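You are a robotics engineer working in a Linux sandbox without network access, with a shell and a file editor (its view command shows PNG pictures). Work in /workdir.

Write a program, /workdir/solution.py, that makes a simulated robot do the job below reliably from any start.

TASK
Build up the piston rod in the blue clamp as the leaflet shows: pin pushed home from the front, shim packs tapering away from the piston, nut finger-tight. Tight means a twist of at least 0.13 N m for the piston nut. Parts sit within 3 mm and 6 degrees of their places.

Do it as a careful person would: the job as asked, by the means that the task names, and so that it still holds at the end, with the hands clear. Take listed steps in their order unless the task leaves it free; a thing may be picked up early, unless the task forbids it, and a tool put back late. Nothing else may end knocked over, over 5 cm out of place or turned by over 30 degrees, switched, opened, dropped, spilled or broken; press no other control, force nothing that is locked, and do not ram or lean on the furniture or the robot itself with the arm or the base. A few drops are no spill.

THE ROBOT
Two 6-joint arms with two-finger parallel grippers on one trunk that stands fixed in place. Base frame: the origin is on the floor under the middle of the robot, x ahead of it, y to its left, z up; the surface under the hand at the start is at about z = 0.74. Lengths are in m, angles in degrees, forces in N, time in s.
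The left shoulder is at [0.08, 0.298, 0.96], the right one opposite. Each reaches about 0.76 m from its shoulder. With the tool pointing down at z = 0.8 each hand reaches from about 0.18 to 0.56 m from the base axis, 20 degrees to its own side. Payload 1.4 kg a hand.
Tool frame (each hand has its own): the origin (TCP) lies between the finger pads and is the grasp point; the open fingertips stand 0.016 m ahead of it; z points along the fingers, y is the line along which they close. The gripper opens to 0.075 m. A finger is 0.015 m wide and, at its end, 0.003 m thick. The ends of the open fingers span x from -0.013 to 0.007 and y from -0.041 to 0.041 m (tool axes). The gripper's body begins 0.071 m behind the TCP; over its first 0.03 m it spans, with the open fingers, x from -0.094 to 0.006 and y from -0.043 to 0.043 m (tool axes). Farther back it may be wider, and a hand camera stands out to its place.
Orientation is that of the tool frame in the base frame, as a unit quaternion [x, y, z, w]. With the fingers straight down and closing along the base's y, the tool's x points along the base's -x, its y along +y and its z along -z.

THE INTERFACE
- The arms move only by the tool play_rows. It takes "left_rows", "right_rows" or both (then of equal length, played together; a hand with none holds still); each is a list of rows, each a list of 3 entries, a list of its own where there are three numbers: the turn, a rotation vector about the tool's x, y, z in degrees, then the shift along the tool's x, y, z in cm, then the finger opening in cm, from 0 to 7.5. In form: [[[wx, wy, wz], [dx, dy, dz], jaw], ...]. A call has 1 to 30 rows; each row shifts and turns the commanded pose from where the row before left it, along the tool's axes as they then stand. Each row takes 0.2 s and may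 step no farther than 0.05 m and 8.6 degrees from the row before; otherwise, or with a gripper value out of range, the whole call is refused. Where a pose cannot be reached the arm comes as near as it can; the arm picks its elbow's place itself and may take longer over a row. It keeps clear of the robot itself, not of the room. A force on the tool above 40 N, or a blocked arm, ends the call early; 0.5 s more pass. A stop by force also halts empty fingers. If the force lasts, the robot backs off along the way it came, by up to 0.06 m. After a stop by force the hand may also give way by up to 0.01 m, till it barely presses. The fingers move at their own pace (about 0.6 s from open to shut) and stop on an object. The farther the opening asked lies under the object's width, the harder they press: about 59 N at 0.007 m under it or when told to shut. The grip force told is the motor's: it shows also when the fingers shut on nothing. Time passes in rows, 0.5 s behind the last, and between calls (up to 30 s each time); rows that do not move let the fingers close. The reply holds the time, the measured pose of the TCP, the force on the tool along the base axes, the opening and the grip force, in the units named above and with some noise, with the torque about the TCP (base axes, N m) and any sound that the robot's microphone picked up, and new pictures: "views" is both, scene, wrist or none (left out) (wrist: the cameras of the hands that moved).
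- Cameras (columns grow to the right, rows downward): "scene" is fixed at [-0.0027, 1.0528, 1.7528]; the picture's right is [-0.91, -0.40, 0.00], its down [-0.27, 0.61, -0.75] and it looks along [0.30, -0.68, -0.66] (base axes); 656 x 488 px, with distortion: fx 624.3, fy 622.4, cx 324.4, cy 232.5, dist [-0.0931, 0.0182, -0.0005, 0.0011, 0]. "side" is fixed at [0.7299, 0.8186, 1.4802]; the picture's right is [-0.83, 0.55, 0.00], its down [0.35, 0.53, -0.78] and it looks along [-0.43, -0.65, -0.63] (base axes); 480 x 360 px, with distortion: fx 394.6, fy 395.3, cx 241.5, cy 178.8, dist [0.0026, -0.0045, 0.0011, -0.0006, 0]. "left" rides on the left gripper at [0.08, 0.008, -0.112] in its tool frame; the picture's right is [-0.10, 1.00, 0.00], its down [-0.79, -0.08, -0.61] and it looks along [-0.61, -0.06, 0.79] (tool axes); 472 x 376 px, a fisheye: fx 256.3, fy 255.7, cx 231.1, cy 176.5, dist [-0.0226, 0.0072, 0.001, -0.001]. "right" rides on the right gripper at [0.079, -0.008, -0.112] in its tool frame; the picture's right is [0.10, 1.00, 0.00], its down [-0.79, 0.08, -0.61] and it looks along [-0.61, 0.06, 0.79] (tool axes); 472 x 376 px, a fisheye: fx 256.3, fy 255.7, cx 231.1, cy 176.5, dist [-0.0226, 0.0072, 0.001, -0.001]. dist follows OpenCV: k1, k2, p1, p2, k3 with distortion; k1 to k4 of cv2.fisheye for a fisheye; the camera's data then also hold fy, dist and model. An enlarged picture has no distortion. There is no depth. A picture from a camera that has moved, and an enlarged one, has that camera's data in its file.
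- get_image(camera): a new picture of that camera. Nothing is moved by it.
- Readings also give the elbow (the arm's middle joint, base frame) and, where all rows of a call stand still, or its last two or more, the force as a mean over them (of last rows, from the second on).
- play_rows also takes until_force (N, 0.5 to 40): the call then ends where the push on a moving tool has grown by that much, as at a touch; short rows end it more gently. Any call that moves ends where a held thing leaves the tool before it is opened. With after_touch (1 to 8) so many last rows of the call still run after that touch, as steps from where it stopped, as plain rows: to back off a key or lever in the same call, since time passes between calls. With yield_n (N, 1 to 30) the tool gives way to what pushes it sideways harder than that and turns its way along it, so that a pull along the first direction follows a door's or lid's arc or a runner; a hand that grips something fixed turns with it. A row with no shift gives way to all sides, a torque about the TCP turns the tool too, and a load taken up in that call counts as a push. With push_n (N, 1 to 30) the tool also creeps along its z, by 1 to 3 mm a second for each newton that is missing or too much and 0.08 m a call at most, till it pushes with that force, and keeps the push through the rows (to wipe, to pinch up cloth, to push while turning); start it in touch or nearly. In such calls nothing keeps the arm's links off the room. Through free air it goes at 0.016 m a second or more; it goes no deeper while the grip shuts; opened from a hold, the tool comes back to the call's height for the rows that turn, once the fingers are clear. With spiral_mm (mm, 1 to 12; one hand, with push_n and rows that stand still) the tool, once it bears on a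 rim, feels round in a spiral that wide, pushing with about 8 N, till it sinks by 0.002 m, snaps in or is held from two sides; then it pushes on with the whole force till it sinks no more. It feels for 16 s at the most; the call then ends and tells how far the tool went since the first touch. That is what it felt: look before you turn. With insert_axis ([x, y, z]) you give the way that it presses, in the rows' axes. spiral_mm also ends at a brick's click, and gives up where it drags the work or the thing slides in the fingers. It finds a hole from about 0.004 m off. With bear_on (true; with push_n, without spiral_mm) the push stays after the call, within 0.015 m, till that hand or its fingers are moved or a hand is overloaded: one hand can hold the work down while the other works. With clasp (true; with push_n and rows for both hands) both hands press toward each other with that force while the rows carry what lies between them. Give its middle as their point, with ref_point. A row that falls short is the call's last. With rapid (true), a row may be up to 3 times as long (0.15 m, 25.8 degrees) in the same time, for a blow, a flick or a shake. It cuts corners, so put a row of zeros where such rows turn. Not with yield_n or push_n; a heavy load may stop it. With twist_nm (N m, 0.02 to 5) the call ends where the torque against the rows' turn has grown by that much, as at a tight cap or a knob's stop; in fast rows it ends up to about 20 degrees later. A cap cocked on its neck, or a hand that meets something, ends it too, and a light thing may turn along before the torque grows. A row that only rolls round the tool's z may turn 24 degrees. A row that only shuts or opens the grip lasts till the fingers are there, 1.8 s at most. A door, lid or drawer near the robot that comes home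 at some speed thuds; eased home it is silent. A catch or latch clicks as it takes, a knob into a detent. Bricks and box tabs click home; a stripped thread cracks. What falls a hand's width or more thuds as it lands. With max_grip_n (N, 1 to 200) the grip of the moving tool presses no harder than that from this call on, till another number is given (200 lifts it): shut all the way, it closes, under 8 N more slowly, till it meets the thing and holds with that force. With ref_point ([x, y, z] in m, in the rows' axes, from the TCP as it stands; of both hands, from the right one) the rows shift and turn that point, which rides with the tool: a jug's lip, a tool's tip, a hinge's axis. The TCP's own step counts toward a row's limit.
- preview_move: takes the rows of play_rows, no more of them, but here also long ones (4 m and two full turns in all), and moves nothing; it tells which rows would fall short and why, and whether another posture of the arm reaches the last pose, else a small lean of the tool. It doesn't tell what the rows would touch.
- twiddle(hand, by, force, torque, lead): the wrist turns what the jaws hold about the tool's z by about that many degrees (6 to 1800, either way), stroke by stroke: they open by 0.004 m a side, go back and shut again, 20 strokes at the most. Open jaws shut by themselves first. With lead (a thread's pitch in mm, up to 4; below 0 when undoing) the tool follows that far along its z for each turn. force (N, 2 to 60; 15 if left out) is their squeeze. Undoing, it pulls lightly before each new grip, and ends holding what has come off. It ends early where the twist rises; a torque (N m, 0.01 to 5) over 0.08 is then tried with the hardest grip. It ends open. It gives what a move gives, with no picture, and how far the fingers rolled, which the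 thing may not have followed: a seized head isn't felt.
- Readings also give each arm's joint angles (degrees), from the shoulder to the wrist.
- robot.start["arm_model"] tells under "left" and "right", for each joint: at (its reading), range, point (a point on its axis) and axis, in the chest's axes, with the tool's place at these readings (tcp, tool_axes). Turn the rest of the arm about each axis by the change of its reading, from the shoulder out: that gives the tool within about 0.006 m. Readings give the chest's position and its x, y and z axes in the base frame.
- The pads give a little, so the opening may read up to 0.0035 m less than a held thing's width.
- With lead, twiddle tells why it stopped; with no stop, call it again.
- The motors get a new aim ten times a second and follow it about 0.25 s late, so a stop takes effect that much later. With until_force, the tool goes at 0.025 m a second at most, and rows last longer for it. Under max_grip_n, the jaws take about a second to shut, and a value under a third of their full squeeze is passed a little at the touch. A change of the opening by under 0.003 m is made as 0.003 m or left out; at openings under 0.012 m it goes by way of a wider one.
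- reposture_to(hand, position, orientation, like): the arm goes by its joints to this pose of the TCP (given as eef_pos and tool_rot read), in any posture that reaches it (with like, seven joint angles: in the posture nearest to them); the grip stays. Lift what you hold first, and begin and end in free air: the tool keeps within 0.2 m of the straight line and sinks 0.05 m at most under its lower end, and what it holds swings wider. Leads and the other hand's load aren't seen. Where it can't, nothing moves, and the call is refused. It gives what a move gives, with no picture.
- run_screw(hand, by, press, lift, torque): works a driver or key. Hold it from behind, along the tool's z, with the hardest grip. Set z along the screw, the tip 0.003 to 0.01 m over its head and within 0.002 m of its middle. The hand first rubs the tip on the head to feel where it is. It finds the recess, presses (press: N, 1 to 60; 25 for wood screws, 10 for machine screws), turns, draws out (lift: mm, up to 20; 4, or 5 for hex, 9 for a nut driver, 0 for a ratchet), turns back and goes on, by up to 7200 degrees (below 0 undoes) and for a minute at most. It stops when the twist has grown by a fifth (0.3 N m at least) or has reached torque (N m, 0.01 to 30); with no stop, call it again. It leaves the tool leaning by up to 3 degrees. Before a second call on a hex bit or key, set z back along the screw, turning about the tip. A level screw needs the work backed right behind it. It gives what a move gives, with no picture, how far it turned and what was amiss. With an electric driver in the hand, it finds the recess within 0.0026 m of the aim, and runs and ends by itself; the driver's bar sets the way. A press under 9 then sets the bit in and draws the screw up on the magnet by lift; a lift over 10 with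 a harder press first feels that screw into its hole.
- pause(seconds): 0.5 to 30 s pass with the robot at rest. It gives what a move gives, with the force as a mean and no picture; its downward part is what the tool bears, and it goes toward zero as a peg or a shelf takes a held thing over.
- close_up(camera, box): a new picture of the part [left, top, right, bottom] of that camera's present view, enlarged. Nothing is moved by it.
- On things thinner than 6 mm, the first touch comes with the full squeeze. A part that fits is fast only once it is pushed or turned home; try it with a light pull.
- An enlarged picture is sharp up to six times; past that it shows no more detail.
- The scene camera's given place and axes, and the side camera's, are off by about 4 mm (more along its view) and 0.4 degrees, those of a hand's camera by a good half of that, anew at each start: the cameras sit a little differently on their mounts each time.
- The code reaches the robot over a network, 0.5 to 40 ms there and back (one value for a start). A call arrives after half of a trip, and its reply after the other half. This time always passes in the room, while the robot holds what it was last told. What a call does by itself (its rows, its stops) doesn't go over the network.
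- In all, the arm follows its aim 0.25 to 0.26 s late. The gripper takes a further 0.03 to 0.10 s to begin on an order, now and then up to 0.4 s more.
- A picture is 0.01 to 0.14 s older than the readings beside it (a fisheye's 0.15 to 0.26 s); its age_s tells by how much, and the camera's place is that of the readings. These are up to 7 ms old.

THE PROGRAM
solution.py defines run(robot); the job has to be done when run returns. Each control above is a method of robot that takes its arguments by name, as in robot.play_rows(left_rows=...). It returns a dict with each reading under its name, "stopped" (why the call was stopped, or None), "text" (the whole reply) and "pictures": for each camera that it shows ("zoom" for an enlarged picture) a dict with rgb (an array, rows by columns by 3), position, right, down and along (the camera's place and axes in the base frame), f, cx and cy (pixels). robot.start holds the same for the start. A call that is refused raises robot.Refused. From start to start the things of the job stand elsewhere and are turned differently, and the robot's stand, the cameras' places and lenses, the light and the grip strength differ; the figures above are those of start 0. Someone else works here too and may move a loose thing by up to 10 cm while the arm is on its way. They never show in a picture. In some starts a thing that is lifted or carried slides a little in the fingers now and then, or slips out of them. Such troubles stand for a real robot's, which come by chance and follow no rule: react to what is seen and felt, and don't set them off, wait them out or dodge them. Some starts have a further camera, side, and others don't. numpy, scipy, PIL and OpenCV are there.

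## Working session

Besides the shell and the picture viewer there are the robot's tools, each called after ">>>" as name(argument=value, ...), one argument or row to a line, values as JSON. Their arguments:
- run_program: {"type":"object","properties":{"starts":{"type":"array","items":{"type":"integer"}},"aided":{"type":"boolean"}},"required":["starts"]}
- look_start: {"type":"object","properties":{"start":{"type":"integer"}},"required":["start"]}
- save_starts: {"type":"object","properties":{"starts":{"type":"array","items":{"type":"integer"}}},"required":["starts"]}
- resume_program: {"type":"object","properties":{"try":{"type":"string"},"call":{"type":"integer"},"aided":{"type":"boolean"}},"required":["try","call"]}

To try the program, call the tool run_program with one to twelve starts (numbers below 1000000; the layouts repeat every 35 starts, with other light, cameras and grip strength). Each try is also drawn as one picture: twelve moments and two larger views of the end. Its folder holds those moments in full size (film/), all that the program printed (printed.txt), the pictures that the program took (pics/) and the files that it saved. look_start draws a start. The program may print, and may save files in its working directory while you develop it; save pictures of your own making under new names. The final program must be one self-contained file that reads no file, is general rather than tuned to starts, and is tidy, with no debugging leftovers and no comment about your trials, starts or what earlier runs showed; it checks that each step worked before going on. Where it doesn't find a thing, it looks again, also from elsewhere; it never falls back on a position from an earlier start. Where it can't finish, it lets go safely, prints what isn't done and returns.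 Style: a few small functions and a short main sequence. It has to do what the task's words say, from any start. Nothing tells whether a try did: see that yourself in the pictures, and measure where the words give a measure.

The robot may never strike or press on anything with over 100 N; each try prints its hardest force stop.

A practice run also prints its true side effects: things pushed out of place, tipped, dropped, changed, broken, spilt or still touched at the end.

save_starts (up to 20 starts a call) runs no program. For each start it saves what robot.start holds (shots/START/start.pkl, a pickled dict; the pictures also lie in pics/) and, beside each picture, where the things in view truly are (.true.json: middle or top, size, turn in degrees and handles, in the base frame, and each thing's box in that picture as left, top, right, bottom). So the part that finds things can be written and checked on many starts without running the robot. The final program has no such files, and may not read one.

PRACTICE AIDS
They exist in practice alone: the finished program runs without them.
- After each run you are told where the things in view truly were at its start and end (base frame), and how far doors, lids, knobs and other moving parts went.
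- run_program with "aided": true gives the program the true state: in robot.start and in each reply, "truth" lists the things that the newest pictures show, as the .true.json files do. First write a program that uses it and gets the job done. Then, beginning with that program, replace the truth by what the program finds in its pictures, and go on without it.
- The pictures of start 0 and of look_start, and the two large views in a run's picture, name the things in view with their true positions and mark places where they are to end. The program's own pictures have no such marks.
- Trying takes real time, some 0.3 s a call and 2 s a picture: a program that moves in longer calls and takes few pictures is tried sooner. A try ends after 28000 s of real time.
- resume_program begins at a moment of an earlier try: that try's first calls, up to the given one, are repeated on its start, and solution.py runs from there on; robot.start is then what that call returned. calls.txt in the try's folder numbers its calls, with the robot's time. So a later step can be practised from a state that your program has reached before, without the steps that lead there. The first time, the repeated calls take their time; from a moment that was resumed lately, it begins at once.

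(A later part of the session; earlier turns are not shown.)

```bash
cd /workdir/runs; cut -c1-150 029_start8/log.txt | sed 's/  */ /g' | grep -v -E "^ (mark)|in hand" | sed -n '/== pin 0/,$p' | sed -e 's/ rot \[[^]]*\]//' -e 's/stopped in row//' | head -110
```

```text
== pin 0 #253 t=259 real=418 cpu=50
 plan left [-13. 37. 106. 6. 24. -35.] [-50. 37. 103. 13. 28. -43.]
 sight [ 1.6 1.3 -5.4][ 0. -0.3 0.1] 0.82 col 1.3
 sight [-1.1 -0.6 -0.1][ 0. -0. 0.1] 0.7 col 2.5
 grip #270 err [ 1.4 -0.1 1.8] F [-0.2 -0.1 0.1] w 0.0203 58.6
 narrow [-0.6 -0. 0.3][-0. 0.1 -0.1] 0.74 wide [-0.5 -0. 0.2][ 0.5 0.1 -0.1] 0.73
 hover #292 err [-3.7 0.3 -0.2] F [-0.2 -0.2 -0.6] w 0.0203 59.0
 slid 0 0 left -0.1 #299 err [49.1 -0.3 1.1] F [-1.4 1. -2.4] w 0.0203 59.4
 seat [-1.3 0.2 0.2][ 0. -0.6 -0.2] 0.87
 seat [-1.3 -0.8 0.4][ 0. -0.5 -0. ] 0.83
pin gap 1.3 #311 t=313 real=475 cpu=54
STASH pin #311 t=313 real=475 cpu=54
== nut 0 #311 t=313 real=475 cpu=54
 plan left [ -7. 20. 161. -44. -15. 16.] [-37. 26. 78. 31. -0. 0.]
 sight [ 2.2 0.8 -4.7][ 0.1 -0.4 -0.3] 0.92 col 1.0
 sight [ 0.3 0.9 -1.8][ 0. -0. 0.2] 0.91 col 1.7
 grip #323 err [1.2 0.4 1.3] F [-1.3 -0.9 -0.5] w 0.0163 22.1
 hover #344 err [ 0.2 -0.2 3.6] F [0.1 0.3 0.1] w 0.0163 22.2
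 slid 0 0 left 6.1 #347 err [ 0.3 -0.5 1. ] F [-1.7 1.1 -1.8] w 0.0163 22.4
 hover #354 err [-0.3 0.3 3.2] F [-0.7 0.8 -1.3] w 0.0163 22.5
 slid 1 0 left 5.4 #357 err [ 0.7 -1.3 0.6] F [-1.7 1.6 -1.1] w 0.0163 22.4
 hover #365 err [0.4 0.3 2.4] F [ 0.6 -0.1 -0.4] w 0.0163 21.8
 slid -1 0 left 0.9 #367 err [ 0. 0.4 -4.1] F [ 0.7 -0.7 1.2] w 0.0163 22.7
 seat [-1.4 0.4 1. ][-0.3 -0.5 -5.5] 0.92
STASH nut #371 t=367 real=538 cpu=56
spanner right 120 45 #371 t=367 real=538 cpu=56
 nut [ 2.1 -2.3 6.8][ 0.6 -1.1 53.9] 0.95 #375 t=375 real=545 cpu=56
 stroke None 0.07 #382 err [-2.3 -0.3 -0.5] F [-2.1 -3.1 -0.5] w 0.0163 23.0
 back #383 err [-2. -0.1 -0.7] F [-3.5 -0.8 -2.7] w 0.0362 0.0
 stroke None 0.07 #384 err [-1.3 0.1 2.2] F [-3.5 -2.9 0.1] w 0.016 21.4
 back #385 err [ 0.2 -0.2 -0.2] F [-4.2 -0.2 -1.1] w 0.036 0.0
 stroke None 0.06 #386 err [-0.1 -2. 2.7] F [-1.3 -0.8 0.1] w 0.016 21.8
 back #387 err [-0.7 1.3 2.2] F [-4.1 -0.3 -3.1] w 0.036 0.0
 stroke None 0.09 #391 err [-1. -1. 1.2] F [-3.5 -3.2 0.1] w 0.0163 22.5
 back #392 err [-0.1 -0.4 -2.5] F [-0.1 0.8 0.5] w 0.0362 0.0
 stroke None 0.05 #393 err [-1.6 0.1 -2.6] F [-1.6 -2.9 1.7] w 0.0165 22.5
 back #394 err [ 0.6 0.1 -2.1] F [-4.7 -0.6 -3.6] w 0.0365 0.1
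 stroke None 0.11 #395 err [-1. -0.2 2. ] F [-2.6 -3. 0.6] w 0.016 21.8
 back #396 err [ 0.9 -0.5 1.4] F [-2.9 -1.2 -2.1] w 0.036 0.1
 stroke None 0.03 #397 err [ 0.4 -2.6 3.5] F [-2.4 -3.3 0. ] w 0.016 21.2
 back #398 err [1.4 2.1 4.7] F [3.7 1.3 1.7] w 0.036 0.1
 stroke None 0.04 #402 err [-1.4 -2.6 0.2] F [-2.1 -2.1 0.3] w 0.0163 22.8
 back #403 err [-2.1 -0.9 -2.4] F [-4.4 -0.1 -1.9] w 0.0362 0.1
 stroke None 0.04 #408 err [-1. -2.5 0.5] F [-1.6 -2.2 -0.1] w 0.0163 21.8
 back #409 err [ 0.6 -1. -1. ] F [-2.9 -1.4 -1.8] w 0.0362 0.0
 stroke None 0.01 #410 err [ 0.4 -2.6 2.4] F [-3.7 -2.9 -0.4] w 0.016 22.0
 back #411 err [0.4 0. 2.8] F [-3.8 -1.4 -1. ] w 0.036 0.0
 stroke None 0.02 #413 err [-2.6 -0.6 -0.9] F [2.2 1.8 0.6] w 0.0163 22.2
 back #414 err [-0.3 -0.5 -0. ] F [-4.2 -1. -1.6] w 0.0362 0.0
 stroke None 0.05 #415 err [-1.8 -0.6 -0.8] F [-1.7 -2.7 0.3] w 0.0163 21.7
 back #416 err [-0.3 0.7 0.6] F [-2.7 -0.4 -1.1] w 0.0362 0.0
 stroke None 0.04 #417 err [-0.2 -1.1 0.9] F [-2. -2.9 0.1] w 0.0163 22.3
 back #418 err [-0.4 1.4 -2.8] F [-4.5 -1.5 -2. ] w 0.0362 0.1
 stroke None 0.01 #421 err [-0.4 -2.2 1.1] F [-2.2 -3.4 -0.5] w 0.0163 22.0
 back #422 err [ 2.4 -1.7 1.1] F [2.8 1.2 0.1] w 0.0362 0.0
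 stroke None 0.05 #425 err [-2.3 -1.5 -0.3] F [-2. -2.1 0.3] w 0.0163 21.5
 back #426 err [-3.3 0.7 -1.1] F [-3.7 -0.6 -1. ] w 0.0362 0.1
 stroke None 0.05 #431 err [-1.6 -1.1 -0.1] F [-3. -3.3 0.8] w 0.0163 22.1
 back #432 err [ 0.5 -1.6 -1.2] F [-3.2 -0.3 -2.2] w 0.0362 0.1
 stroke None 0.04 #433 err [ 0.2 -2.5 2.2] F [-2.2 -2.6 -0.8] w 0.0163 21.9
 back #434 err [-0.3 -0.3 0.3] F [-3.6 -0.9 -1.4] w 0.0362 0.1
 stroke None 0.08 #435 err [-1.2 -1.1 2.7] F [1.8 1.9 1.2] w 0.016 21.8
 back #436 err [1.8 0.8 2. ] F [-4.2 -1.8 -1.4] w 0.036 0.1
 !#439 play_rows {'rapid': True, 'twist_nm': 0.12} STOP  3 (right hand): the torque grew by the amount asked; the commanded pose is now
 stroke  3 (right hand): the torque grew by the amount -0.11 #439 err [ 4.5 -7.7 -1.2] F [-1.3 -1.1 0.5] w 0.01
 nut [ 1.3 -1.5 -0.7][ 0.7 -0.9 -0.6] 0.85 #444 t=497 real=670 cpu=57
 tight h 24.8 lag 0.4 twist 0.19 0.19 [ 0.3 -0.2 1.9] 0.016
 tight h 22.8 lag 0.7 twist 0.20 0.2 [ 0.4 -0.6 0.2] 0.016
 tight h 20.8 lag 0.9 twist 0.15 0.15 [ 0.2 -0.2 0.4] 0.016
 tight h 18.8 lag 1.6 twist 0.45 0.44 [-0.9 -2.1 0.4] 0.016
 seat [-1. -0.6 -0.3][ 0. -0.2 0.5] 0.74
pin gap 1.0 #459 t=512 real=684 cpu=58
STRIP TEST
 nut [ 2.4 -2.9 -0.8][ 0.3 -1.3 51.8] 0.88 #462 t=516 real=689 cpu=59
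 tight h 17.1 lag 2.1 twist 0.62 0.61 [ 1.4 -1.8 1. ] 0.016
 tight h 15.1 lag 2.4 twist 0.66 0.65 [ 1.6 -1. -0.3] 0.016
 tight h 13.1 lag 2.8 twist 0.73 0.72 [ 1. -1.9 0.3] 0.0163
 tight h 11.1 lag 3.2 twist 0.74 0.72 [ 1.3 -2.4 0.3] 0.0165
 tight h 9.1 lag 3.2 twist 0.65 0.64 [-0.1 -2.2 -0.8] 0.0165
 tight h 7.1 lag 3.0 twist 0.65 0.64 [ 0.2 -1.2 0.6] 0.0168
 tight h 5.1 lag 2.6 twist 0.65 0.63 [-0.7 -3.4 0. ] 0.017
 tight h 3.1 lag 2.7 twist 0.57 0.56 [ 0.6 -2.1 0.2] 0.0173
 tight h 1.1 lag 2.3 twist 0.52 0.51 [ 0.4 -1.2 0.5] 0.0175
 tight h -0.9 lag 2.2 twist 0.53 0.52 [ 0.3 -1.9 -0.6] 0.0175
 tight h -2.9 lag 2.2 twist 0.47 0.46 [ 0.4 -1.9 -0.3] 0.0175
 tight h -4.9 lag 1.6 twist 0.42 0.41 [ 0.8 -2. 0.1] 0.0177
 tight h -6.9 lag 1.6 twist 0.46 0.43 [-0.8 -4.2 -0.3] 0.0177
 !#481 play_rows {'rapid': True} STOP  2 (right hand): the held thing left the tool; the commanded pose is now the measured one []
 tight h -8.9 lag 1.3 twist 0.00 0.0 [ 0.9 -0.2 0.5] 0.0
 nut [ 1.1 -1.4 -0.9][ 0.3 -1.1 54.1] 0.84 #486 t=542 real=714 cpu=59
 tight h 19.7 lag 0.6 twist 0.21 0.21 [2.7 0.5 0.7] 0.016
 tight h 17.7 lag 1.9 twist 0.53 0.52 [ 0.4 -1.3 0.2] 0.016
 tight h 15.7 lag 2.4 twist 0.69 0.68 [ 0.8 -1.9 -0.9] 0.016
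 tight h 13.7 lag 2.7 twist 0.73 0.71 [ 1.6 -2.2 0.1] 0.0163
 tight h 11.7 lag 2.5 twist 0.75 0.74 [ 1.9 -1.9 -0.1] 0.0165
 tight h 9.7 lag 2.4 twist 0.65 0.64 [ 0.3 -1.5 0.4] 0.0168
 tight h 7.7 lag 1.9 twist 0.69 0.69 [ 2.7 -0.1 -0.5] 0.017
 tight h 5.7 lag 1.6 twist 0.60 0.59 [ 0.7 -1.8 -0.2] 0.0173
 tight h 3.7 lag 1.6 twist 0.64 0.63 [-0.6 -2.2 0.3] 0.0175
 tight h 1.7 lag 1.6 twist 0.55 0.54 [ 1.4 -1.3 0.2] 0.0177
 tight h -0.3 lag 1.5 twist 0.48 0.48 [-0.3 -0.8 1. ] 0.0177
 tight h -2.3 lag 1.2 twist 0.51 0.5 [-0.3 -1.7 -0.4] 0.018
 tight h -4.3 lag 0.6 twist 0.35 0.33 [-0.8 -2.8 -0.6] 0.018
 tight h -6.3 lag 0.8 twist 0.36 0.36 [-0.1 -0.8 0.1] 0.0182
 tight h -8.3 lag 0.7 twist 0.41 0.41 [ 0.2 0.2 -0.2] 0.0182
 tight h -10.3 lag 0.1 twist 0.26 0.27 [1.6 0.9 0.2] 0.0182
 tight h -12.3 lag 0.6 twist 0.24 0.24 [ 0. -0.2 0.5] 0.0182
 tight h -14.3 lag 0.7 twist 0.34 0.31 [-2.3 -4.7 0.5] 0.0182
 tight h -16.3 lag 0.8 twist 0.21 0.19 [-1.7 -3. 0.4] 0.0182
 tight h -18.3 lag 0.8 twist 0.15 0.14 [-1.4 -2. -0.6] 0.018
```

```bash
cd /workdir/runs; for s in 9 10 21; do echo "#### $s"; cut -c1-150 029_start$s/log.txt | sed 's/  */ /g' | sed -n '1,/STRIP/p' | grep -v -E "^ (mark|back|hover|stroke None|sight|narrow|plan)|in hand|^cal (l|r)|^==.* 0 #|STASH" | sed -e 's/ rot \[[^]]*\]//' -e 's/stopped in row//' -e 's/ F \[.*//' | cut -c1-110 | head -50; grep -c stroke 029_start$s/log.txt; grep "tight h" 029_start$s/log.txt | awk '{print $7}' | sort -n | tail -1; done; grep -il -E "sound|crack|thud" 029*/log.txt
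```

```text
#### 9
cal worst [2. 1.5 1.3 0.3 0.3 0.2]
survey #116 t=113 real=269 cpu=44 missing [] {'pin': [0.422, 0.229, 0.769], 'bump washer': [0.546, -0.186, 0.7
 grip #127 err [ 0.5 1.2 -0.5]
 slid 0 0 left 28.3 #154 err [-0.5 0.8 1.2]
 slid 1 0 left 3.1 #166 err [ -0.2 1. -23.6]
 slid -1 0 left 27.8 #174 err [-0.2 -1.2 1.3]
 slid 2 0 left 29.0 #185 err [2.2 0. 2.5]
 slid -2 0 left 27.7 #194 err [0.9 1.4 0.9]
 slid 0 1 left 31.8 #200 err [0.3 0.8 3.3]
 slid 0 -1 left 29.0 #206 err [ 3.4 -2.4 2.3]
 slid 0 0 left 28.9 #229 err [ 2.3 -2.7 2.5]
 slid 1 0 left 29.0 #238 err [ 2.1 -1.5 2.5]
 slid -1 0 left 28.6 #246 err [ 0.2 -1. 1.9]
 slid 2 0 left 29.1 #256 err [ 1.6 -1.7 2.5]
 slid -2 0 left 1.1 #270 err [ 0.1 -1. -25.4]
 seat [ 0.1 -0.1 -0.1][-0. 0. -2.9] 0.82
 grip #289 err [-0. 1.6 -0.4]
TROUBLE the grip missed it #291 t=286 real=453 cpu=51
== pin 1 #291 t=286 real=453 cpu=51
survey #339 t=330 real=533 cpu=87 missing [] {}
 grip #349 err [-0.2 0.4 -0.6]
TROUBLE the grip missed it #351 t=372 real=562 cpu=87
== pin 2 #351 t=372 real=562 cpu=87
survey #399 t=415 real=634 cpu=121 missing [] {}
 grip #411 err [ 3.5 -1.2 2. ]
 slid 0 0 left -0.8 #432 err [49.8 0.4 0. ]
 seat [-3.2 -0.2 0.1][-0. -0.6 -0.1] 0.9
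 seat [-2.7 0.9 0.1][ 0. -0.6 -0.2] 0.81
pin gap 2.7 #443 t=485 real=690 cpu=124
 seat [ 1.2 0.3 -0.3][-0. -0.5 -0.3] 0.48
pin gap -1.2 #457 t=501 real=705 cpu=125
 grip #468 err [-1.1 1.5 -0.1]
 slid 0 0 left 0.7 #489 err [ 0.6 -0. -4.3]
 seat [ 0.8 -2. -0.5][-0.4 -0. -6.8] 0.94
spanner left 120 45 #493 t=539 real=741 cpu=127
 nut [ 3.3 -0.9 7. ][-0.2 -0.1 54.4] 0.95 #496 t=542 real=744 cpu=128
 !#535 play_rows {'rapid': True, 'twist_nm': 0.12} STOP  5 (left hand): the torque grew by the amount asked; t
 stroke  5 (left hand): the torque grew by the amount -0.06 #535 err [-5.7 -2. 0. ]
 nut [ 2.2 -2.4 -0.3][-0.2 -0.4 2.8] 0.73 #540 t=648 real=866 cpu=128
 tight h -30.9 lag 0.7 twist 0.13 0.13 [ 0.2 -0.4 0.4] 0.016
 tight h -32.9 lag 1.1 twist 0.20 0.2 [ 1. -1. 0.7] 0.016
 tight h -34.9 lag 1.3 twist 0.17 0.17 [ 0.7 0.2 -0.4] 0.016
 tight h -36.9 lag 1.4 twist 0.19 0.19 [ 0. -0.5 0.3] 0.016
 tight h -38.9 lag 1.1 twist 0.25 0.25 [-2.3 1.2 -1.9] 0.016
 tight h -40.9 lag 1.7 twist 0.29 0.29 [ 0.6 -0.8 -0.5] 0.016
 seat [ 0.3 0.4 -0.5][ 0. 0.1 -0.2] 0.56
pin gap -0.3 #557 t=664 real=883 cpu=129
STRIP TEST
19
0.55
#### 10
cal worst [1.4 1.6 1. 0.5 0.4 0.3]
survey #102 t=108 real=261 cpu=46 missing [] {'pin': [0.582, 0.258, 0.771], 'bump washer': [0.606, -0.217, 0.7
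 grip #111 err [0.1 0.3 0.3]
 slid 0 0 left 26.8 #149 err [0.1 0.2 0.2]
 slid 1 0 left 26.8 #160 err [-0. -0.1 0.2]
 slid -1 0 left 0.4 #174 err [ 1. -0.9 -26. ]
 seat [-0. -0.2 0.2][0.2 0. 2.9] 0.81
 grip #192 err [-0.4 0.2 -0.1]
 slid 0 0 left -0.2 #224 err [49.3 1.9 -0.3]
 seat [-4.2 0.2 -0.2][-0. -0.7 -0.6] 0.92
 seat [-4.2 0.9 0.3][-0. -0.7 -0.6] 0.85
 seat [-3.9 0.8 0.3][-0. -0.7 -0.4] 0.77
pin gap 3.9 #240 t=250 real=404 cpu=51
 seat [0.3 0.2 0.3][-0. -0.8 -0.2] 0.92
pin gap -0.3 #255 t=265 real=418 cpu=52
 grip #270 err [-0.1 -0.5 -0.2]
 slid 0 0 left -0.1 #290 err [ 0.5 0.1 -5.1]
 seat [-0.4 -0.6 -0. ][-0.2 -0.5 3.1] 0.96
spanner left 60 50 #294 t=301 real=458 cpu=54
 nut [ 0.4 -1.1 6.9][-0.1 -0.6 3.3] 0.93 #297 t=303 real=461 cpu=55
 !#374 play_rows {'rapid': True, 'twist_nm': 0.12} STOP  4 (left hand): the torque grew by the amount asked; t
 stroke  4 (left hand): the torque grew by the amount -0.06 #374 err [ 0.2 -2.7 0.7]
 nut [ 0.8 -1.4 -0.4][ 0.1 -0.5 5.8] 0.86 #379 t=445 real=624 cpu=55
 tight h -28.9 lag 0.9 twist 0.05 0.04 [-3.3 0.6 0.2] 0.016
 tight h -32.9 lag 1.9 twist 0.47 0.46 [-1.6 0. 0.2] 0.016
 seat [0.1 0.6 0.3][ 0. -0.8 0.1] 0.96
pin gap -0.1 #395 t=460 real=637 cpu=56
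STRIP TEST
37
0.77
#### 21
cal worst [1.2 1.8 2.3 0.4 0.4 0.8]
survey #104 t=110 real=255 cpu=47 missing [] {'pin': [0.638, 0.218, 0.77], 'bump washer': [0.551, -0.193, 0.75
 grip #113 err [ 0.8 -0.2 -0.5]
 slid 0 0 left 0.4 #153 err [ 0.7 -0.8 -26.6]
 seat [-0.1 -0.1 -0.1][-0.1 -0. 0.1] 0.88
 grip #179 err [ 1.2 -0.2 2.8]
 slid 0 0 left 0.3 #207 err [48.7 1. -0.7]
 seat [-3.8 -0.1 0.2][ 0. -0.7 0. ] 0.93
 seat [-2.3 -0.5 -0. ][ 0. -0.9 0.4] 0.63
pin gap 2.3 #219 t=243 real=387 cpu=52
 seat [ 1. -0.7 -0.4][ 0. -0.1 0.2] 0.67
pin gap -1.0 #234 t=258 real=401 cpu=53
 grip #245 err [-0.8 0. 0.1]
 slid 0 0 left 0.4 #265 err [-0.5 0.4 -4.6]
 seat [ 0.6 -0.7 -0.1][-0.5 -0.3 -3.4] 0.93
spanner right 120 60 #269 t=294 real=440 cpu=55
 nut [-0.2 1.5 7.4][ 0.8 -0.3 -3.2] 0.8 #273 t=303 real=448 cpu=56
 nut [0.2 2.8 4. ][ 0.9 -0.6 0.1] 0.8 #349 t=449 real=593 cpu=57
 tight h 26.1 lag 0.2 twist 0.03 0.03 [0.7 0.2 0.4] 0.016
 tight h 22.1 lag 0.3 twist 0.06 0.06 [-1.5 -0.4 0. ] 0.016
 tight h 18.1 lag 0.4 twist 0.06 0.05 [-1. -1.5 -0.1] 0.016
 tight h 14.1 lag 0.5 twist 0.08 0.07 [ 0.9 -0.6 -0.4] 0.016
 tight h 10.1 lag 0.5 twist 0.07 0.07 [-0.8 -0.5 0.6] 0.016
 tight h 6.1 lag 0.4 twist 0.03 0.02 [-0.9 -1.8 0.2] 0.016
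 tight h 2.1 lag 0.3 twist 0.09 0.08 [-2. -1.8 -0.2] 0.016
 tight h -1.9 lag 0.2 twist 0.06 0.05 [-0.2 -1.2 0.5] 0.016
 tight h -5.9 lag 0.3 twist -0.00 0.01 [1.6 1.5 0.2] 0.016
 tight h -9.9 lag 0.3 twist 0.07 0.05 [-2. -1.7 -0.3] 0.016
 tight h -13.9 lag 0.2 twist 0.03 0.02 [-1.1 -1.6 0.1] 0.016
 tight h -17.9 lag 0.1 twist 0.08 0.04 [-3. -3.7 -0.4] 0.016
 tight h -21.9 lag 0.0 twist 0.10 0.07 [-2.1 -3. -0.2] 0.016
 nut [0.4 0.4 3.5][ 0.4 -0.3 8.4] 0.91 #371 t=473 real=622 cpu=57
 !#441 play_rows {'rapid': True, 'twist_nm': 0.12} STOP  9 (right hand): the torque grew by the amount asked; 
 stroke  9 (right hand): the torque grew by the amount -0.05 #441 err [-2. 1.1 0.7]
 nut [0.5 1.1 0.1][ 0.6 -0.2 5.4] 0.88 #446 t=611 real=735 cpu=58
 tight h 31.4 lag 0.9 twist 0.03 0.03 [0.3 0. 1.2] 0.016
 tight h 27.4 lag 1.3 twist 0.20 0.19 [-0.5 -1. -0.4] 0.016
 tight h 25.4 lag 1.3 twist 0.23 0.22 [ 0.3 -0.7 0.8] 0.016
 tight h 23.4 lag 1.4 twist 0.20 0.19 [ 0.2 -0.8 0.2] 0.016
 tight h 21.4 lag 2.0 twist 0.46 0.45 [ 0.7 -1.7 0. ] 0.016
 seat [-1.2 -0.6 -0.3][-0. 0. 0.4] 0.62
pin gap 1.2 #466 t=629 real=752 cpu=59
STRIP TEST
39
0.63
```

```bash
cd /workdir; wc -l dev/src/*.py dev/*.py | tail -50; ls runs | tail -20
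```

```text
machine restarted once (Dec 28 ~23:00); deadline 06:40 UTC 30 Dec
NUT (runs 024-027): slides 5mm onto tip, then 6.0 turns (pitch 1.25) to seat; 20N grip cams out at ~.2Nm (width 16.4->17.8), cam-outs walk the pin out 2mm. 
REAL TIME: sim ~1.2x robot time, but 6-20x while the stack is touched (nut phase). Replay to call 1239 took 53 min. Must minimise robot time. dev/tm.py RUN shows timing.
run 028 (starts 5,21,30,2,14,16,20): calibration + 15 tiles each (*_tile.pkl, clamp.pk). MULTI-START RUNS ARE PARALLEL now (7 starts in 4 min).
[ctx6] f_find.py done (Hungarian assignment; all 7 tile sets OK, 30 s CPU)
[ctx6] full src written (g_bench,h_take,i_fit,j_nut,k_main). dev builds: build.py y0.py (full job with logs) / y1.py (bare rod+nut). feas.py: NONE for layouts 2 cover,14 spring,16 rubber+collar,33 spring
    49 dev/dv.py
    29 dev/e1.py
    38 dev/e2.py
    49 dev/e3.py
    20 dev/feas.py
    22 dev/fitc.py
    17 dev/grip.py
    70 dev/hooks.py
     9 dev/jm.py
    37 dev/kin.py
    23 dev/lay.py
    82 dev/lib0.py
    14 dev/mont.py
    12 dev/ortho.py
     7 dev/pk.py
    13 dev/t_bench.py
    30 dev/t_cal.py
    12 dev/t_cand.py
    19 dev/t_cand2.py
     8 dev/t_crop.py
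    18 dev/t_dims.py
    13 dev/t_find.py
    12 dev/t_mos.py
    32 dev/t_nut.py
    21 dev/t_prof.py
    19 dev/t_rims.py
    22 dev/t_rod.py
    20 dev/t_rod2.py
     9 dev/t_show.py
    16 dev/t_span.py
    13 dev/t_spring.py
    37 dev/t_tiles.py
    34 dev/t_tips.py
    11 dev/tm.py
     7 dev/truth.py
    34 dev/x1.py
    10 dev/x10.py
    19 dev/x2.py
    28 dev/x3.py
    16 dev/x4.py
    16 dev/x5.py
    16 dev/x6.py
    37 dev/x7.py
    11 dev/x8.py
    21 dev/x9.py
    65 dev/xb.py
    41 dev/xc.py
     1 dev/y0.py
     6 dev/y1.py
  2673 total
023_start0
024_start0
025_start0
026_start0
027_start0
028_start14
028_start16
028_start2
028_start20
028_start21
028_start30
028_start5
029_start10
029_start21
029_start3
029_start4
029_start6
029_start7
029_start8
029_start9
```

```bash
cd /workdir/dev; cat src/a_core.py src/b_see.py
```

```text
"""Builds up the valved piston rod in the blue clamp."""
import itertools

import cv2
import numpy as np
from scipy.optimize import least_squares, linear_sum_assignment
from scipy.spatial.transform import Rotation

TABLE = 0.74
EX, EY, UP = np.eye(3)
norm = np.linalg.norm


class Trouble(Exception):
    """A step could not be done."""


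# ---------------------------------------------------------------- geometry

def unit(v):
    return v / norm(v, axis=-1, keepdims=True)


def turn(vector):
    """Rotation matrix of a rotation vector in degrees."""
    return cv2.Rodrigues(np.radians(np.asarray(vector, float)))[0]


def turn_of(R):
    """Rotation vector, in degrees, of a rotation matrix."""
    sine = np.array([R[2, 1] - R[1, 2], R[0, 2] - R[2, 0], R[1, 0] - R[0, 1]]) / 2
    return np.degrees(sine / (norm(sine) + 1e-15) * np.arctan2(norm(sine), (np.trace(R) - 1) / 2))


def bearing(v):
    return np.degrees(np.arctan2(v[1], v[0]))


def level(p, z):
    return np.array([p[0], p[1], z])


class Pose:
    """A rigid placement; calling it maps points, @ chains placements."""

    def __init__(self, p=(0, 0, 0), R=np.eye(3)):
        self.p, self.R = np.array(p, float), R

    def __call__(self, points):
        return np.asarray(points, float) @ self.R.T + self.p

    def __matmul__(self, other):
        return Pose(self(other.p), self.R @ other.R)

    def __add__(self, shift):
        return Pose(self.p + shift, self.R)

    @property
    def inv(self):
        return Pose(-self.R.T @ self.p, self.R.T)


def attitude(heading, lean, bank=0):
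    """Fingers leaning from straight down toward a heading, hand camera underneath."""
    return turn(UP * heading) @ turn(EX * bank) @ turn(EY * -lean) @ np.diag([-1.0, 1, -1])


# -------------------------------------------------------------- kinematics

UPPER, FORE, WRIST, HAND, OFFSET, BEND = 0.264, 0.2522, 0.074, 0.1663, 0.044, 13.77
LOW, HIGH = np.array([[-140, -85, 30, -85, -85, -114], [140, 115, 172, 85, 85, 114]])


def joints_for(root, tool):
    w = tool([-OFFSET, 0, -HAND]) - root
    back = turn(UP * -bearing(w))
    (u, _, v), (x, _, z) = back @ w, (back @ tool.R).T
    pitch = np.arctan2(z[0], -z[2])
    x0 = np.array([-np.cos(pitch), 0, -np.sin(pitch)])
    u, v = u - 0.02 - WRIST * np.sin(pitch), v + WRIST * np.cos(pitch)
    d = np.hypot(u, v)
    elbow, rise = np.degrees(np.arccos(np.clip(
        [(UPPER ** 2 + FORE ** 2 - d * d) / (2 * UPPER * FORE),
         (UPPER ** 2 + d * d - FORE ** 2) / (2 * UPPER * d)], -1, 1)))
    rise += bearing((u, v))
    return np.array([bearing(w), 90 - rise, 180 + BEND - elbow,
                     rise + elbow - 90 - BEND - np.degrees(pitch),
                     np.degrees(np.arcsin(z[1])), bearing((x @ x0, x @ np.cross(z, x0)))])


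def chain(root, q):
    """The tool's pose, and the shoulder, elbow and the two wrist points."""
    upper, fore, pitch, swing, roll = np.radians(
        [90 - q[1], 90 + BEND - q[1] - q[2], 180 - q[1] - q[2] - q[3], q[4], q[5]])
    base = Pose(root, turn(UP * q[0]))
    points = base(np.cumsum([[0.02, 0, 0], [UPPER * np.cos(upper), 0, UPPER * np.sin(upper)],
                             [FORE * np.cos(fore), 0, FORE * np.sin(fore)],
                             [WRIST * np.sin(pitch), 0, -WRIST * np.cos(pitch)]], 0))
    s, c = np.sin(pitch), np.cos(pitch)
    z = np.array([s * np.cos(swing), np.sin(swing), -c * np.cos(swing)])
    x0, y0 = np.array([-c, 0, -s]), np.array([-s * np.sin(swing), np.cos(swing), c * np.sin(swing)])
    R = base.R @ np.array([x0 * np.cos(roll) + y0 * np.sin(roll), y0 * np.cos(roll) - x0 * np.sin(roll), z]).T
    return Pose(points[3] + R @ [OFFSET, 0, HAND], R), points


# ------------------------------------------------------------------ vision

def camera_pose(picture):
    u, _, v = np.linalg.svd(np.array([picture["right"], picture["down"], picture["along"]]).T)
    return Pose(picture["position"], u @ v)


class View:
    """A picture with its lens and the place that it was taken from."""

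    def __init__(self, picture, pose=None):
        self.lens, self.rgb, self.pose = picture, picture["rgb"], pose or camera_pose(picture)
        self.soft = cv2.GaussianBlur(np.sqrt(self.rgb.astype(np.float32) + 4), (0, 0), 0.9)
        self.clear = np.pad(np.ones(np.array(self.rgb.shape[:2]) - 8, np.uint8), 4)

    def project(self, points):
        lens, c = self.lens, self.pose.inv(points)
        xy = c[..., :2] / np.maximum(c[..., 2:], 1e-3)
        r, k = norm(xy, axis=-1, keepdims=True) + 1e-9, lens.get("dist")
        if lens.get("model") == "fisheye":
            t = np.arctan(r)
            xy = xy * t * np.polyval([*k[::-1], 1], t * t) / r
        elif k is not None:
            xy = xy * np.polyval([k[1], k[0], 1], np.minimum(r, 1) ** 2)
        return xy * [lens["f"], lens.get("fy", lens["f"])] + [lens["cx"], lens["cy"]]

    def on_plane(self, pixel, z):
        """Where a pixel of an enlarged picture meets a level plane."""
        ray = self.pose.R @ [pixel[0] - self.lens["cx"], pixel[1] - self.lens["cy"], self.lens["f"]]
        return self.pose.p + ray * (z - self.pose.p[2]) / ray[2]

    def hide(self, corners):
        """Notes that a convex thing is in the way."""
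        if len(corners):
            hull = cv2.convexHull(self.project(corners).astype(np.int32))
            cv2.polylines(cv2.fillConvexPoly(self.clear, hull, 0), [hull], True, 0, 7)

    def inside(self, pixels):
        return sample(self.clear, pixels) > 0

    def colours(self, points):
        return sample(self.rgb, self.project(points)).astype(np.float32)


def sample(image, pixels):
    grid = pixels.reshape(-1, pixels.shape[-2], 2).astype(np.float32)
    values = cv2.remap(image, grid, None, cv2.INTER_LINEAR, borderMode=cv2.BORDER_REPLICATE)
    return values.reshape(*pixels.shape[:-1], *image.shape[2:])


# Outlines are arrays of rows [point, tangent].

def line(a, b, n=10):
    a, b = np.array(a, float), np.array(b, float)
    return np.hstack([a + (b - a) * np.linspace(0.08, 0.92, n)[:, None], np.tile(unit(b - a), (n, 1))])


def circle(centre, radius, n=32, axes=(EX, EY)):
    a = (np.arange(n)[:, None] + 0.5) * 2 * np.pi / n
    return np.hstack([centre + radius * (np.cos(a) * axes[0] + np.sin(a) * axes[1]),
                      np.cos(a) * axes[1] - np.sin(a) * axes[0]])


def polygon(corners, z, n=10):
    return np.vstack([line(level(a, z), level(b, z), n) for a, b in zip(corners, np.roll(corners, 1, 0))])


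def oblong(a, b):
    return np.array([[a, b], [-a, b], [-a, -b], [a, -b]])


def prism(corners, low, high, eye, n=10):
    """The visible edges of an upright prism with anticlockwise corners."""
    ahead = np.roll(corners, -1, 0)
    seen = ((ahead - corners)[:, ::-1] * [1, -1] * (eye[:2] - corners)).sum(1) > 0
    edges = [polygon(corners, high, n)]
    edges += [line(level(a, low), level(b, low), n) for a, b in zip(corners[seen], ahead[seen])]
    edges += [line(level(a, low), level(a, high), n) for a in corners[seen | np.roll(seen, 1)]]
    return np.vstack(edges)


def turned(*profile, sides=48):
    """The corners of a solid that is turned about z, from pairs of diameter and height in mm."""
    return np.vstack([circle(UP * z / 1000, d / 2000, sides)[:, :3] for d, z in profile])


def puck(diameter, low, high, bevel=0.6, sides=48):
    inner = diameter - 2 * bevel
    return turned((inner, low), (diameter, low + bevel), (diameter, high - bevel), (inner, high), sides=sides)


def silhouette(pieces, eye, step=0.0008):
    """The outline of convex pieces taken together, each given by its corners."""
    axes = np.linalg.svd([np.vstack(pieces).mean(0) - eye])[2]

    def flat(points):
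        seen = (points - eye) @ axes.T
        return (seen[:, 1:] / seen[:, :1] * norm(eye)).astype(np.float32)

    loops = [piece[cv2.convexHull(flat(piece), returnPoints=False)[:, 0]] for piece in pieces]
    outlines = []
    for loop in loops:
        closed = np.vstack([loop, loop[:1]])
        run = np.r_[0, np.cumsum(norm(np.diff(flat(closed), axis=0), axis=1))]
        marks = np.arange(step / 2, run[-1], step)
        points = np.array([np.interp(marks, run, axis) for axis in closed.T]).T
        others = [flat(other) for other in loops if other is not loop]
        free = [all(cv2.pointPolygonTest(other, spot, False) < 0 for other in others) for spot in flat(points).tolist()]
        outlines.append(np.hstack([points, unit(np.diff(closed, axis=0))[np.searchsorted(run, marks) - 1]])[free])
    return np.vstack(outlines)


def near_arcs(rims, eye):
    """The near halves of circles about z, from pairs of diameter and height in mm."""
    arcs = np.vstack([circle(UP * z / 1000, d / 2000, int(2 * d)) for d, z in rims])
    return arcs[unit(arcs[:, :2]) @ unit(eye[:2]) > 0.1]


def wire(path, radius, eye):
    """The outline of a round wire that runs along a path."""
    along, sight = unit(np.gradient(path, axis=0)), unit(path - eye)
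    aside = unit(np.cross(along, sight)) * radius
    outline = np.vstack([np.hstack([path + aside, along]), np.hstack([path - aside, along])])
    rays, gaps = unit(outline[:, :3] - eye), path - outline[:, None, :3]
    depth = np.einsum("ijk,ik->ij", gaps, rays)
    return outline[~((depth < 0.001) & ((gaps ** 2).sum(2) - depth ** 2 < (0.93 * radius) ** 2)).any(1)]


def unhidden(outline, eye, corner, opposite):
    """The part of an outline that a box does not hide."""
    start, way = outline[:, :3], eye - outline[:, :3] + 1e-12
    a, b = (np.array(corner) + 4e-4 - start) / way, (np.array(opposite) - 4e-4 - start) / way
    return outline[np.maximum(np.minimum(a, b).max(1), 0) > np.maximum(a, b).min(1)]


def traced(view, shape, pose):
    """The points of a shape's outline, their pixels and their normals in the picture."""
    outline = shape(pose.inv(view.pose.p))
    points = pose(outline[:, :3])
    pixels = view.project(points)
    normals = unit(view.project(points + 1e-4 * outline[:, 3:] @ pose.R.T) - pixels + 1e-9)[:, ::-1] * [1, -1]
    keep = view.inside(pixels)
    return points[keep], pixels[keep], normals[keep]


def rarity(normals):
    """Weights that give the few edges of one direction as much say as the many of another."""
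    weights = (normals @ np.linalg.inv(normals.T @ normals / len(normals) + 0.03 * np.eye(2)) * normals).sum(1)
    return weights / weights.mean()


def contrast(view, pixels, normals):
    return norm(sample(view.soft, pixels + normals) - sample(view.soft, pixels - normals), axis=-1)


def slants(image, blur):
    """The direction of the edges at each pixel, as cosine and sine of twice its angle."""
    gy, gx = np.gradient(image, axis=(0, 1))
    slant = cv2.GaussianBlur(np.stack([gx * gx - gy * gy, 2 * gx * gy, gx * gx + gy * gy], 2).sum(3), (0, 0), blur)
    return slant[..., :2] / (slant[..., 2:] + 0.008 / blur)


def search(view, shape, poses, reach):
    """Of these poses, shifted across the view by up to reach, the one that lies best on edges."""
    scale = view.lens["f"] / view.pose.inv(poses[len(poses) // 2].p)[2]
    step = max(1.2, reach * scale / 18)
    shifts = np.mgrid[-18:19, -18:19].reshape(2, -1).T * step
    shifts = shifts[norm(shifts, axis=1) <= reach * scale]
    slant, best = slants(view.soft, step / 2.5), (-np.inf, poses[0])
    for pose in poses:
        points, pixels, normals = traced(view, shape, pose)
        if len(points) >= 12:
            (x, y), found = (normals * np.sqrt(rarity(normals))[:, None]).T, sample(slant, pixels + shifts[:, None])
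            scores = (found[..., 0] @ (x * x - y * y) + found[..., 1] @ (2 * x * y)) / len(points)
            if scores.max() > best[0]:
                across = shifts[scores.argmax()] * view.pose.inv(points.mean(0))[2] / view.lens["f"]
                best = scores.max(), pose + view.pose.R[:, :2] @ across
    return best[1]


def fit(view, shape, pose, spread, reach=5.0, prior=None):
    """Moves a shape onto the picture's edges. spread is the doubt about its turn (degrees) and
    its place (m) along its own axes. Gives the pose and the share of the outline that was met."""
    prior, share, stiff = prior or pose, 0.0, np.diag(1.0 / np.square(spread))
    for window in np.geomspace(reach, 1.6, 7):
        points, pixels, normals = traced(view, shape, pose)
        if len(points) < 12:
            return pose, 0.0
        steps = np.arange(-np.ceil(window) - 2, np.ceil(window) + 2.1, 0.5)
        edge = contrast(view, pixels[:, None] + steps[:, None] * normals[:, None], normals[:, None] * 0.7)
        left, middle, right = edge[:, :-2], edge[:, 1:-1], edge[:, 2:]
        merit = (middle > left) * (middle >= right) * np.sqrt(middle) * np.exp(-0.5 * (steps[1:-1] / window) ** 2)
        at = np.arange(len(points)), merit.argmax(1)
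        gap = steps[1:-1][at[1]] + 0.25 * (left - right)[at] / np.minimum((left - 2 * middle + right)[at], -1e-6)
        trust, weight = np.clip((middle[at] - 0.12) / 0.4, 0, 1) * (merit[at] > 0), rarity(normals)
        moves = [np.cross(axis, points - pose.p) * np.pi / 180 for axis in pose.R.T] + list(pose.R.T)
        J = np.array([((view.project(points + 1e-5 * m) - pixels) * normals).sum(1) * 1e5 for m in moves]).T
        home, x = prior.inv @ pose, np.zeros(6)
        for _ in range(5):
            weighted = J.T * (weight * trust / (1 + ((gap - J @ x) / (0.4 * window)) ** 2) ** 2)
            x = np.linalg.solve(weighted @ J + stiff, weighted @ gap - stiff @ np.r_[turn_of(home.R), home.p])
        pose = pose @ Pose(x[3:], turn(x[:3]))
        share = np.mean(weight * (trust > 0.3) * (abs(gap - J @ x) < 1.3))
    return pose, share


def locate(view, shape, guess, spread, angles=(0,), axis=UP):
    """Finds a shape near a guess, whose doubt is spread, trying it at some angles about an axis of its own.
    Gives its pose and the share of its outline that was met."""
    toward = unit(guess.p - view.pose.p)
    deep = 2.5 * norm(toward @ guess.R * spread[3:])
    pose = search(view, shape, [Pose(guess.p + toward * step, guess.R @ turn(axis * angle)) for angle in angles
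                                for step in np.linspace(-deep, deep, 2 * int(deep / 0.005) + 3)], 2.5 * max(spread[3:]))
    prior = Pose(guess.p, pose.R)
    pose = fit(view, shape, pose, spread, 4, prior)[0]
    pose = search(view, shape, [Pose(pose.p + toward * step, turn(view.pose.R[:, 0] * nod) @ pose.R)
                                for step in np.linspace(-0.009, 0.009, 13) for nod in (-1.2, 0, 1.2)], 0.0015)
    return fit(view, shape, pose, spread, 2.5, prior)


def blob(mask):
    """The middle and the area of a mask's largest patch."""
    count, _, stats, middles = cv2.connectedComponentsWithStats(mask.astype(np.uint8))
    k = 1 + stats[1:, 4].argmax() if count > 1 else 0
    return middles[k], stats[k, 4] * (count > 1)


def is_blue(rgb):
    r, g, b = np.moveaxis(rgb.astype(float), -1, 0)
    return (b > 1.55 * r + 6) & (b > 1.3 * g + 4)


def unlikeness(rgb, colour):
    """How far colours lie from a given one; 1 is about what lighting accounts for."""
    r, g, b = np.moveaxis(np.log((rgb + 10.0) / (np.array(colour) + 10.0)), -1, 0)
    tint = 0.1 + 0.12 * np.ptp(np.log(colour))
    return np.sqrt(((r + g + b) / 1.1) ** 2 + ((r - g) / tint) ** 2 + ((b - g) / tint) ** 2)
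```

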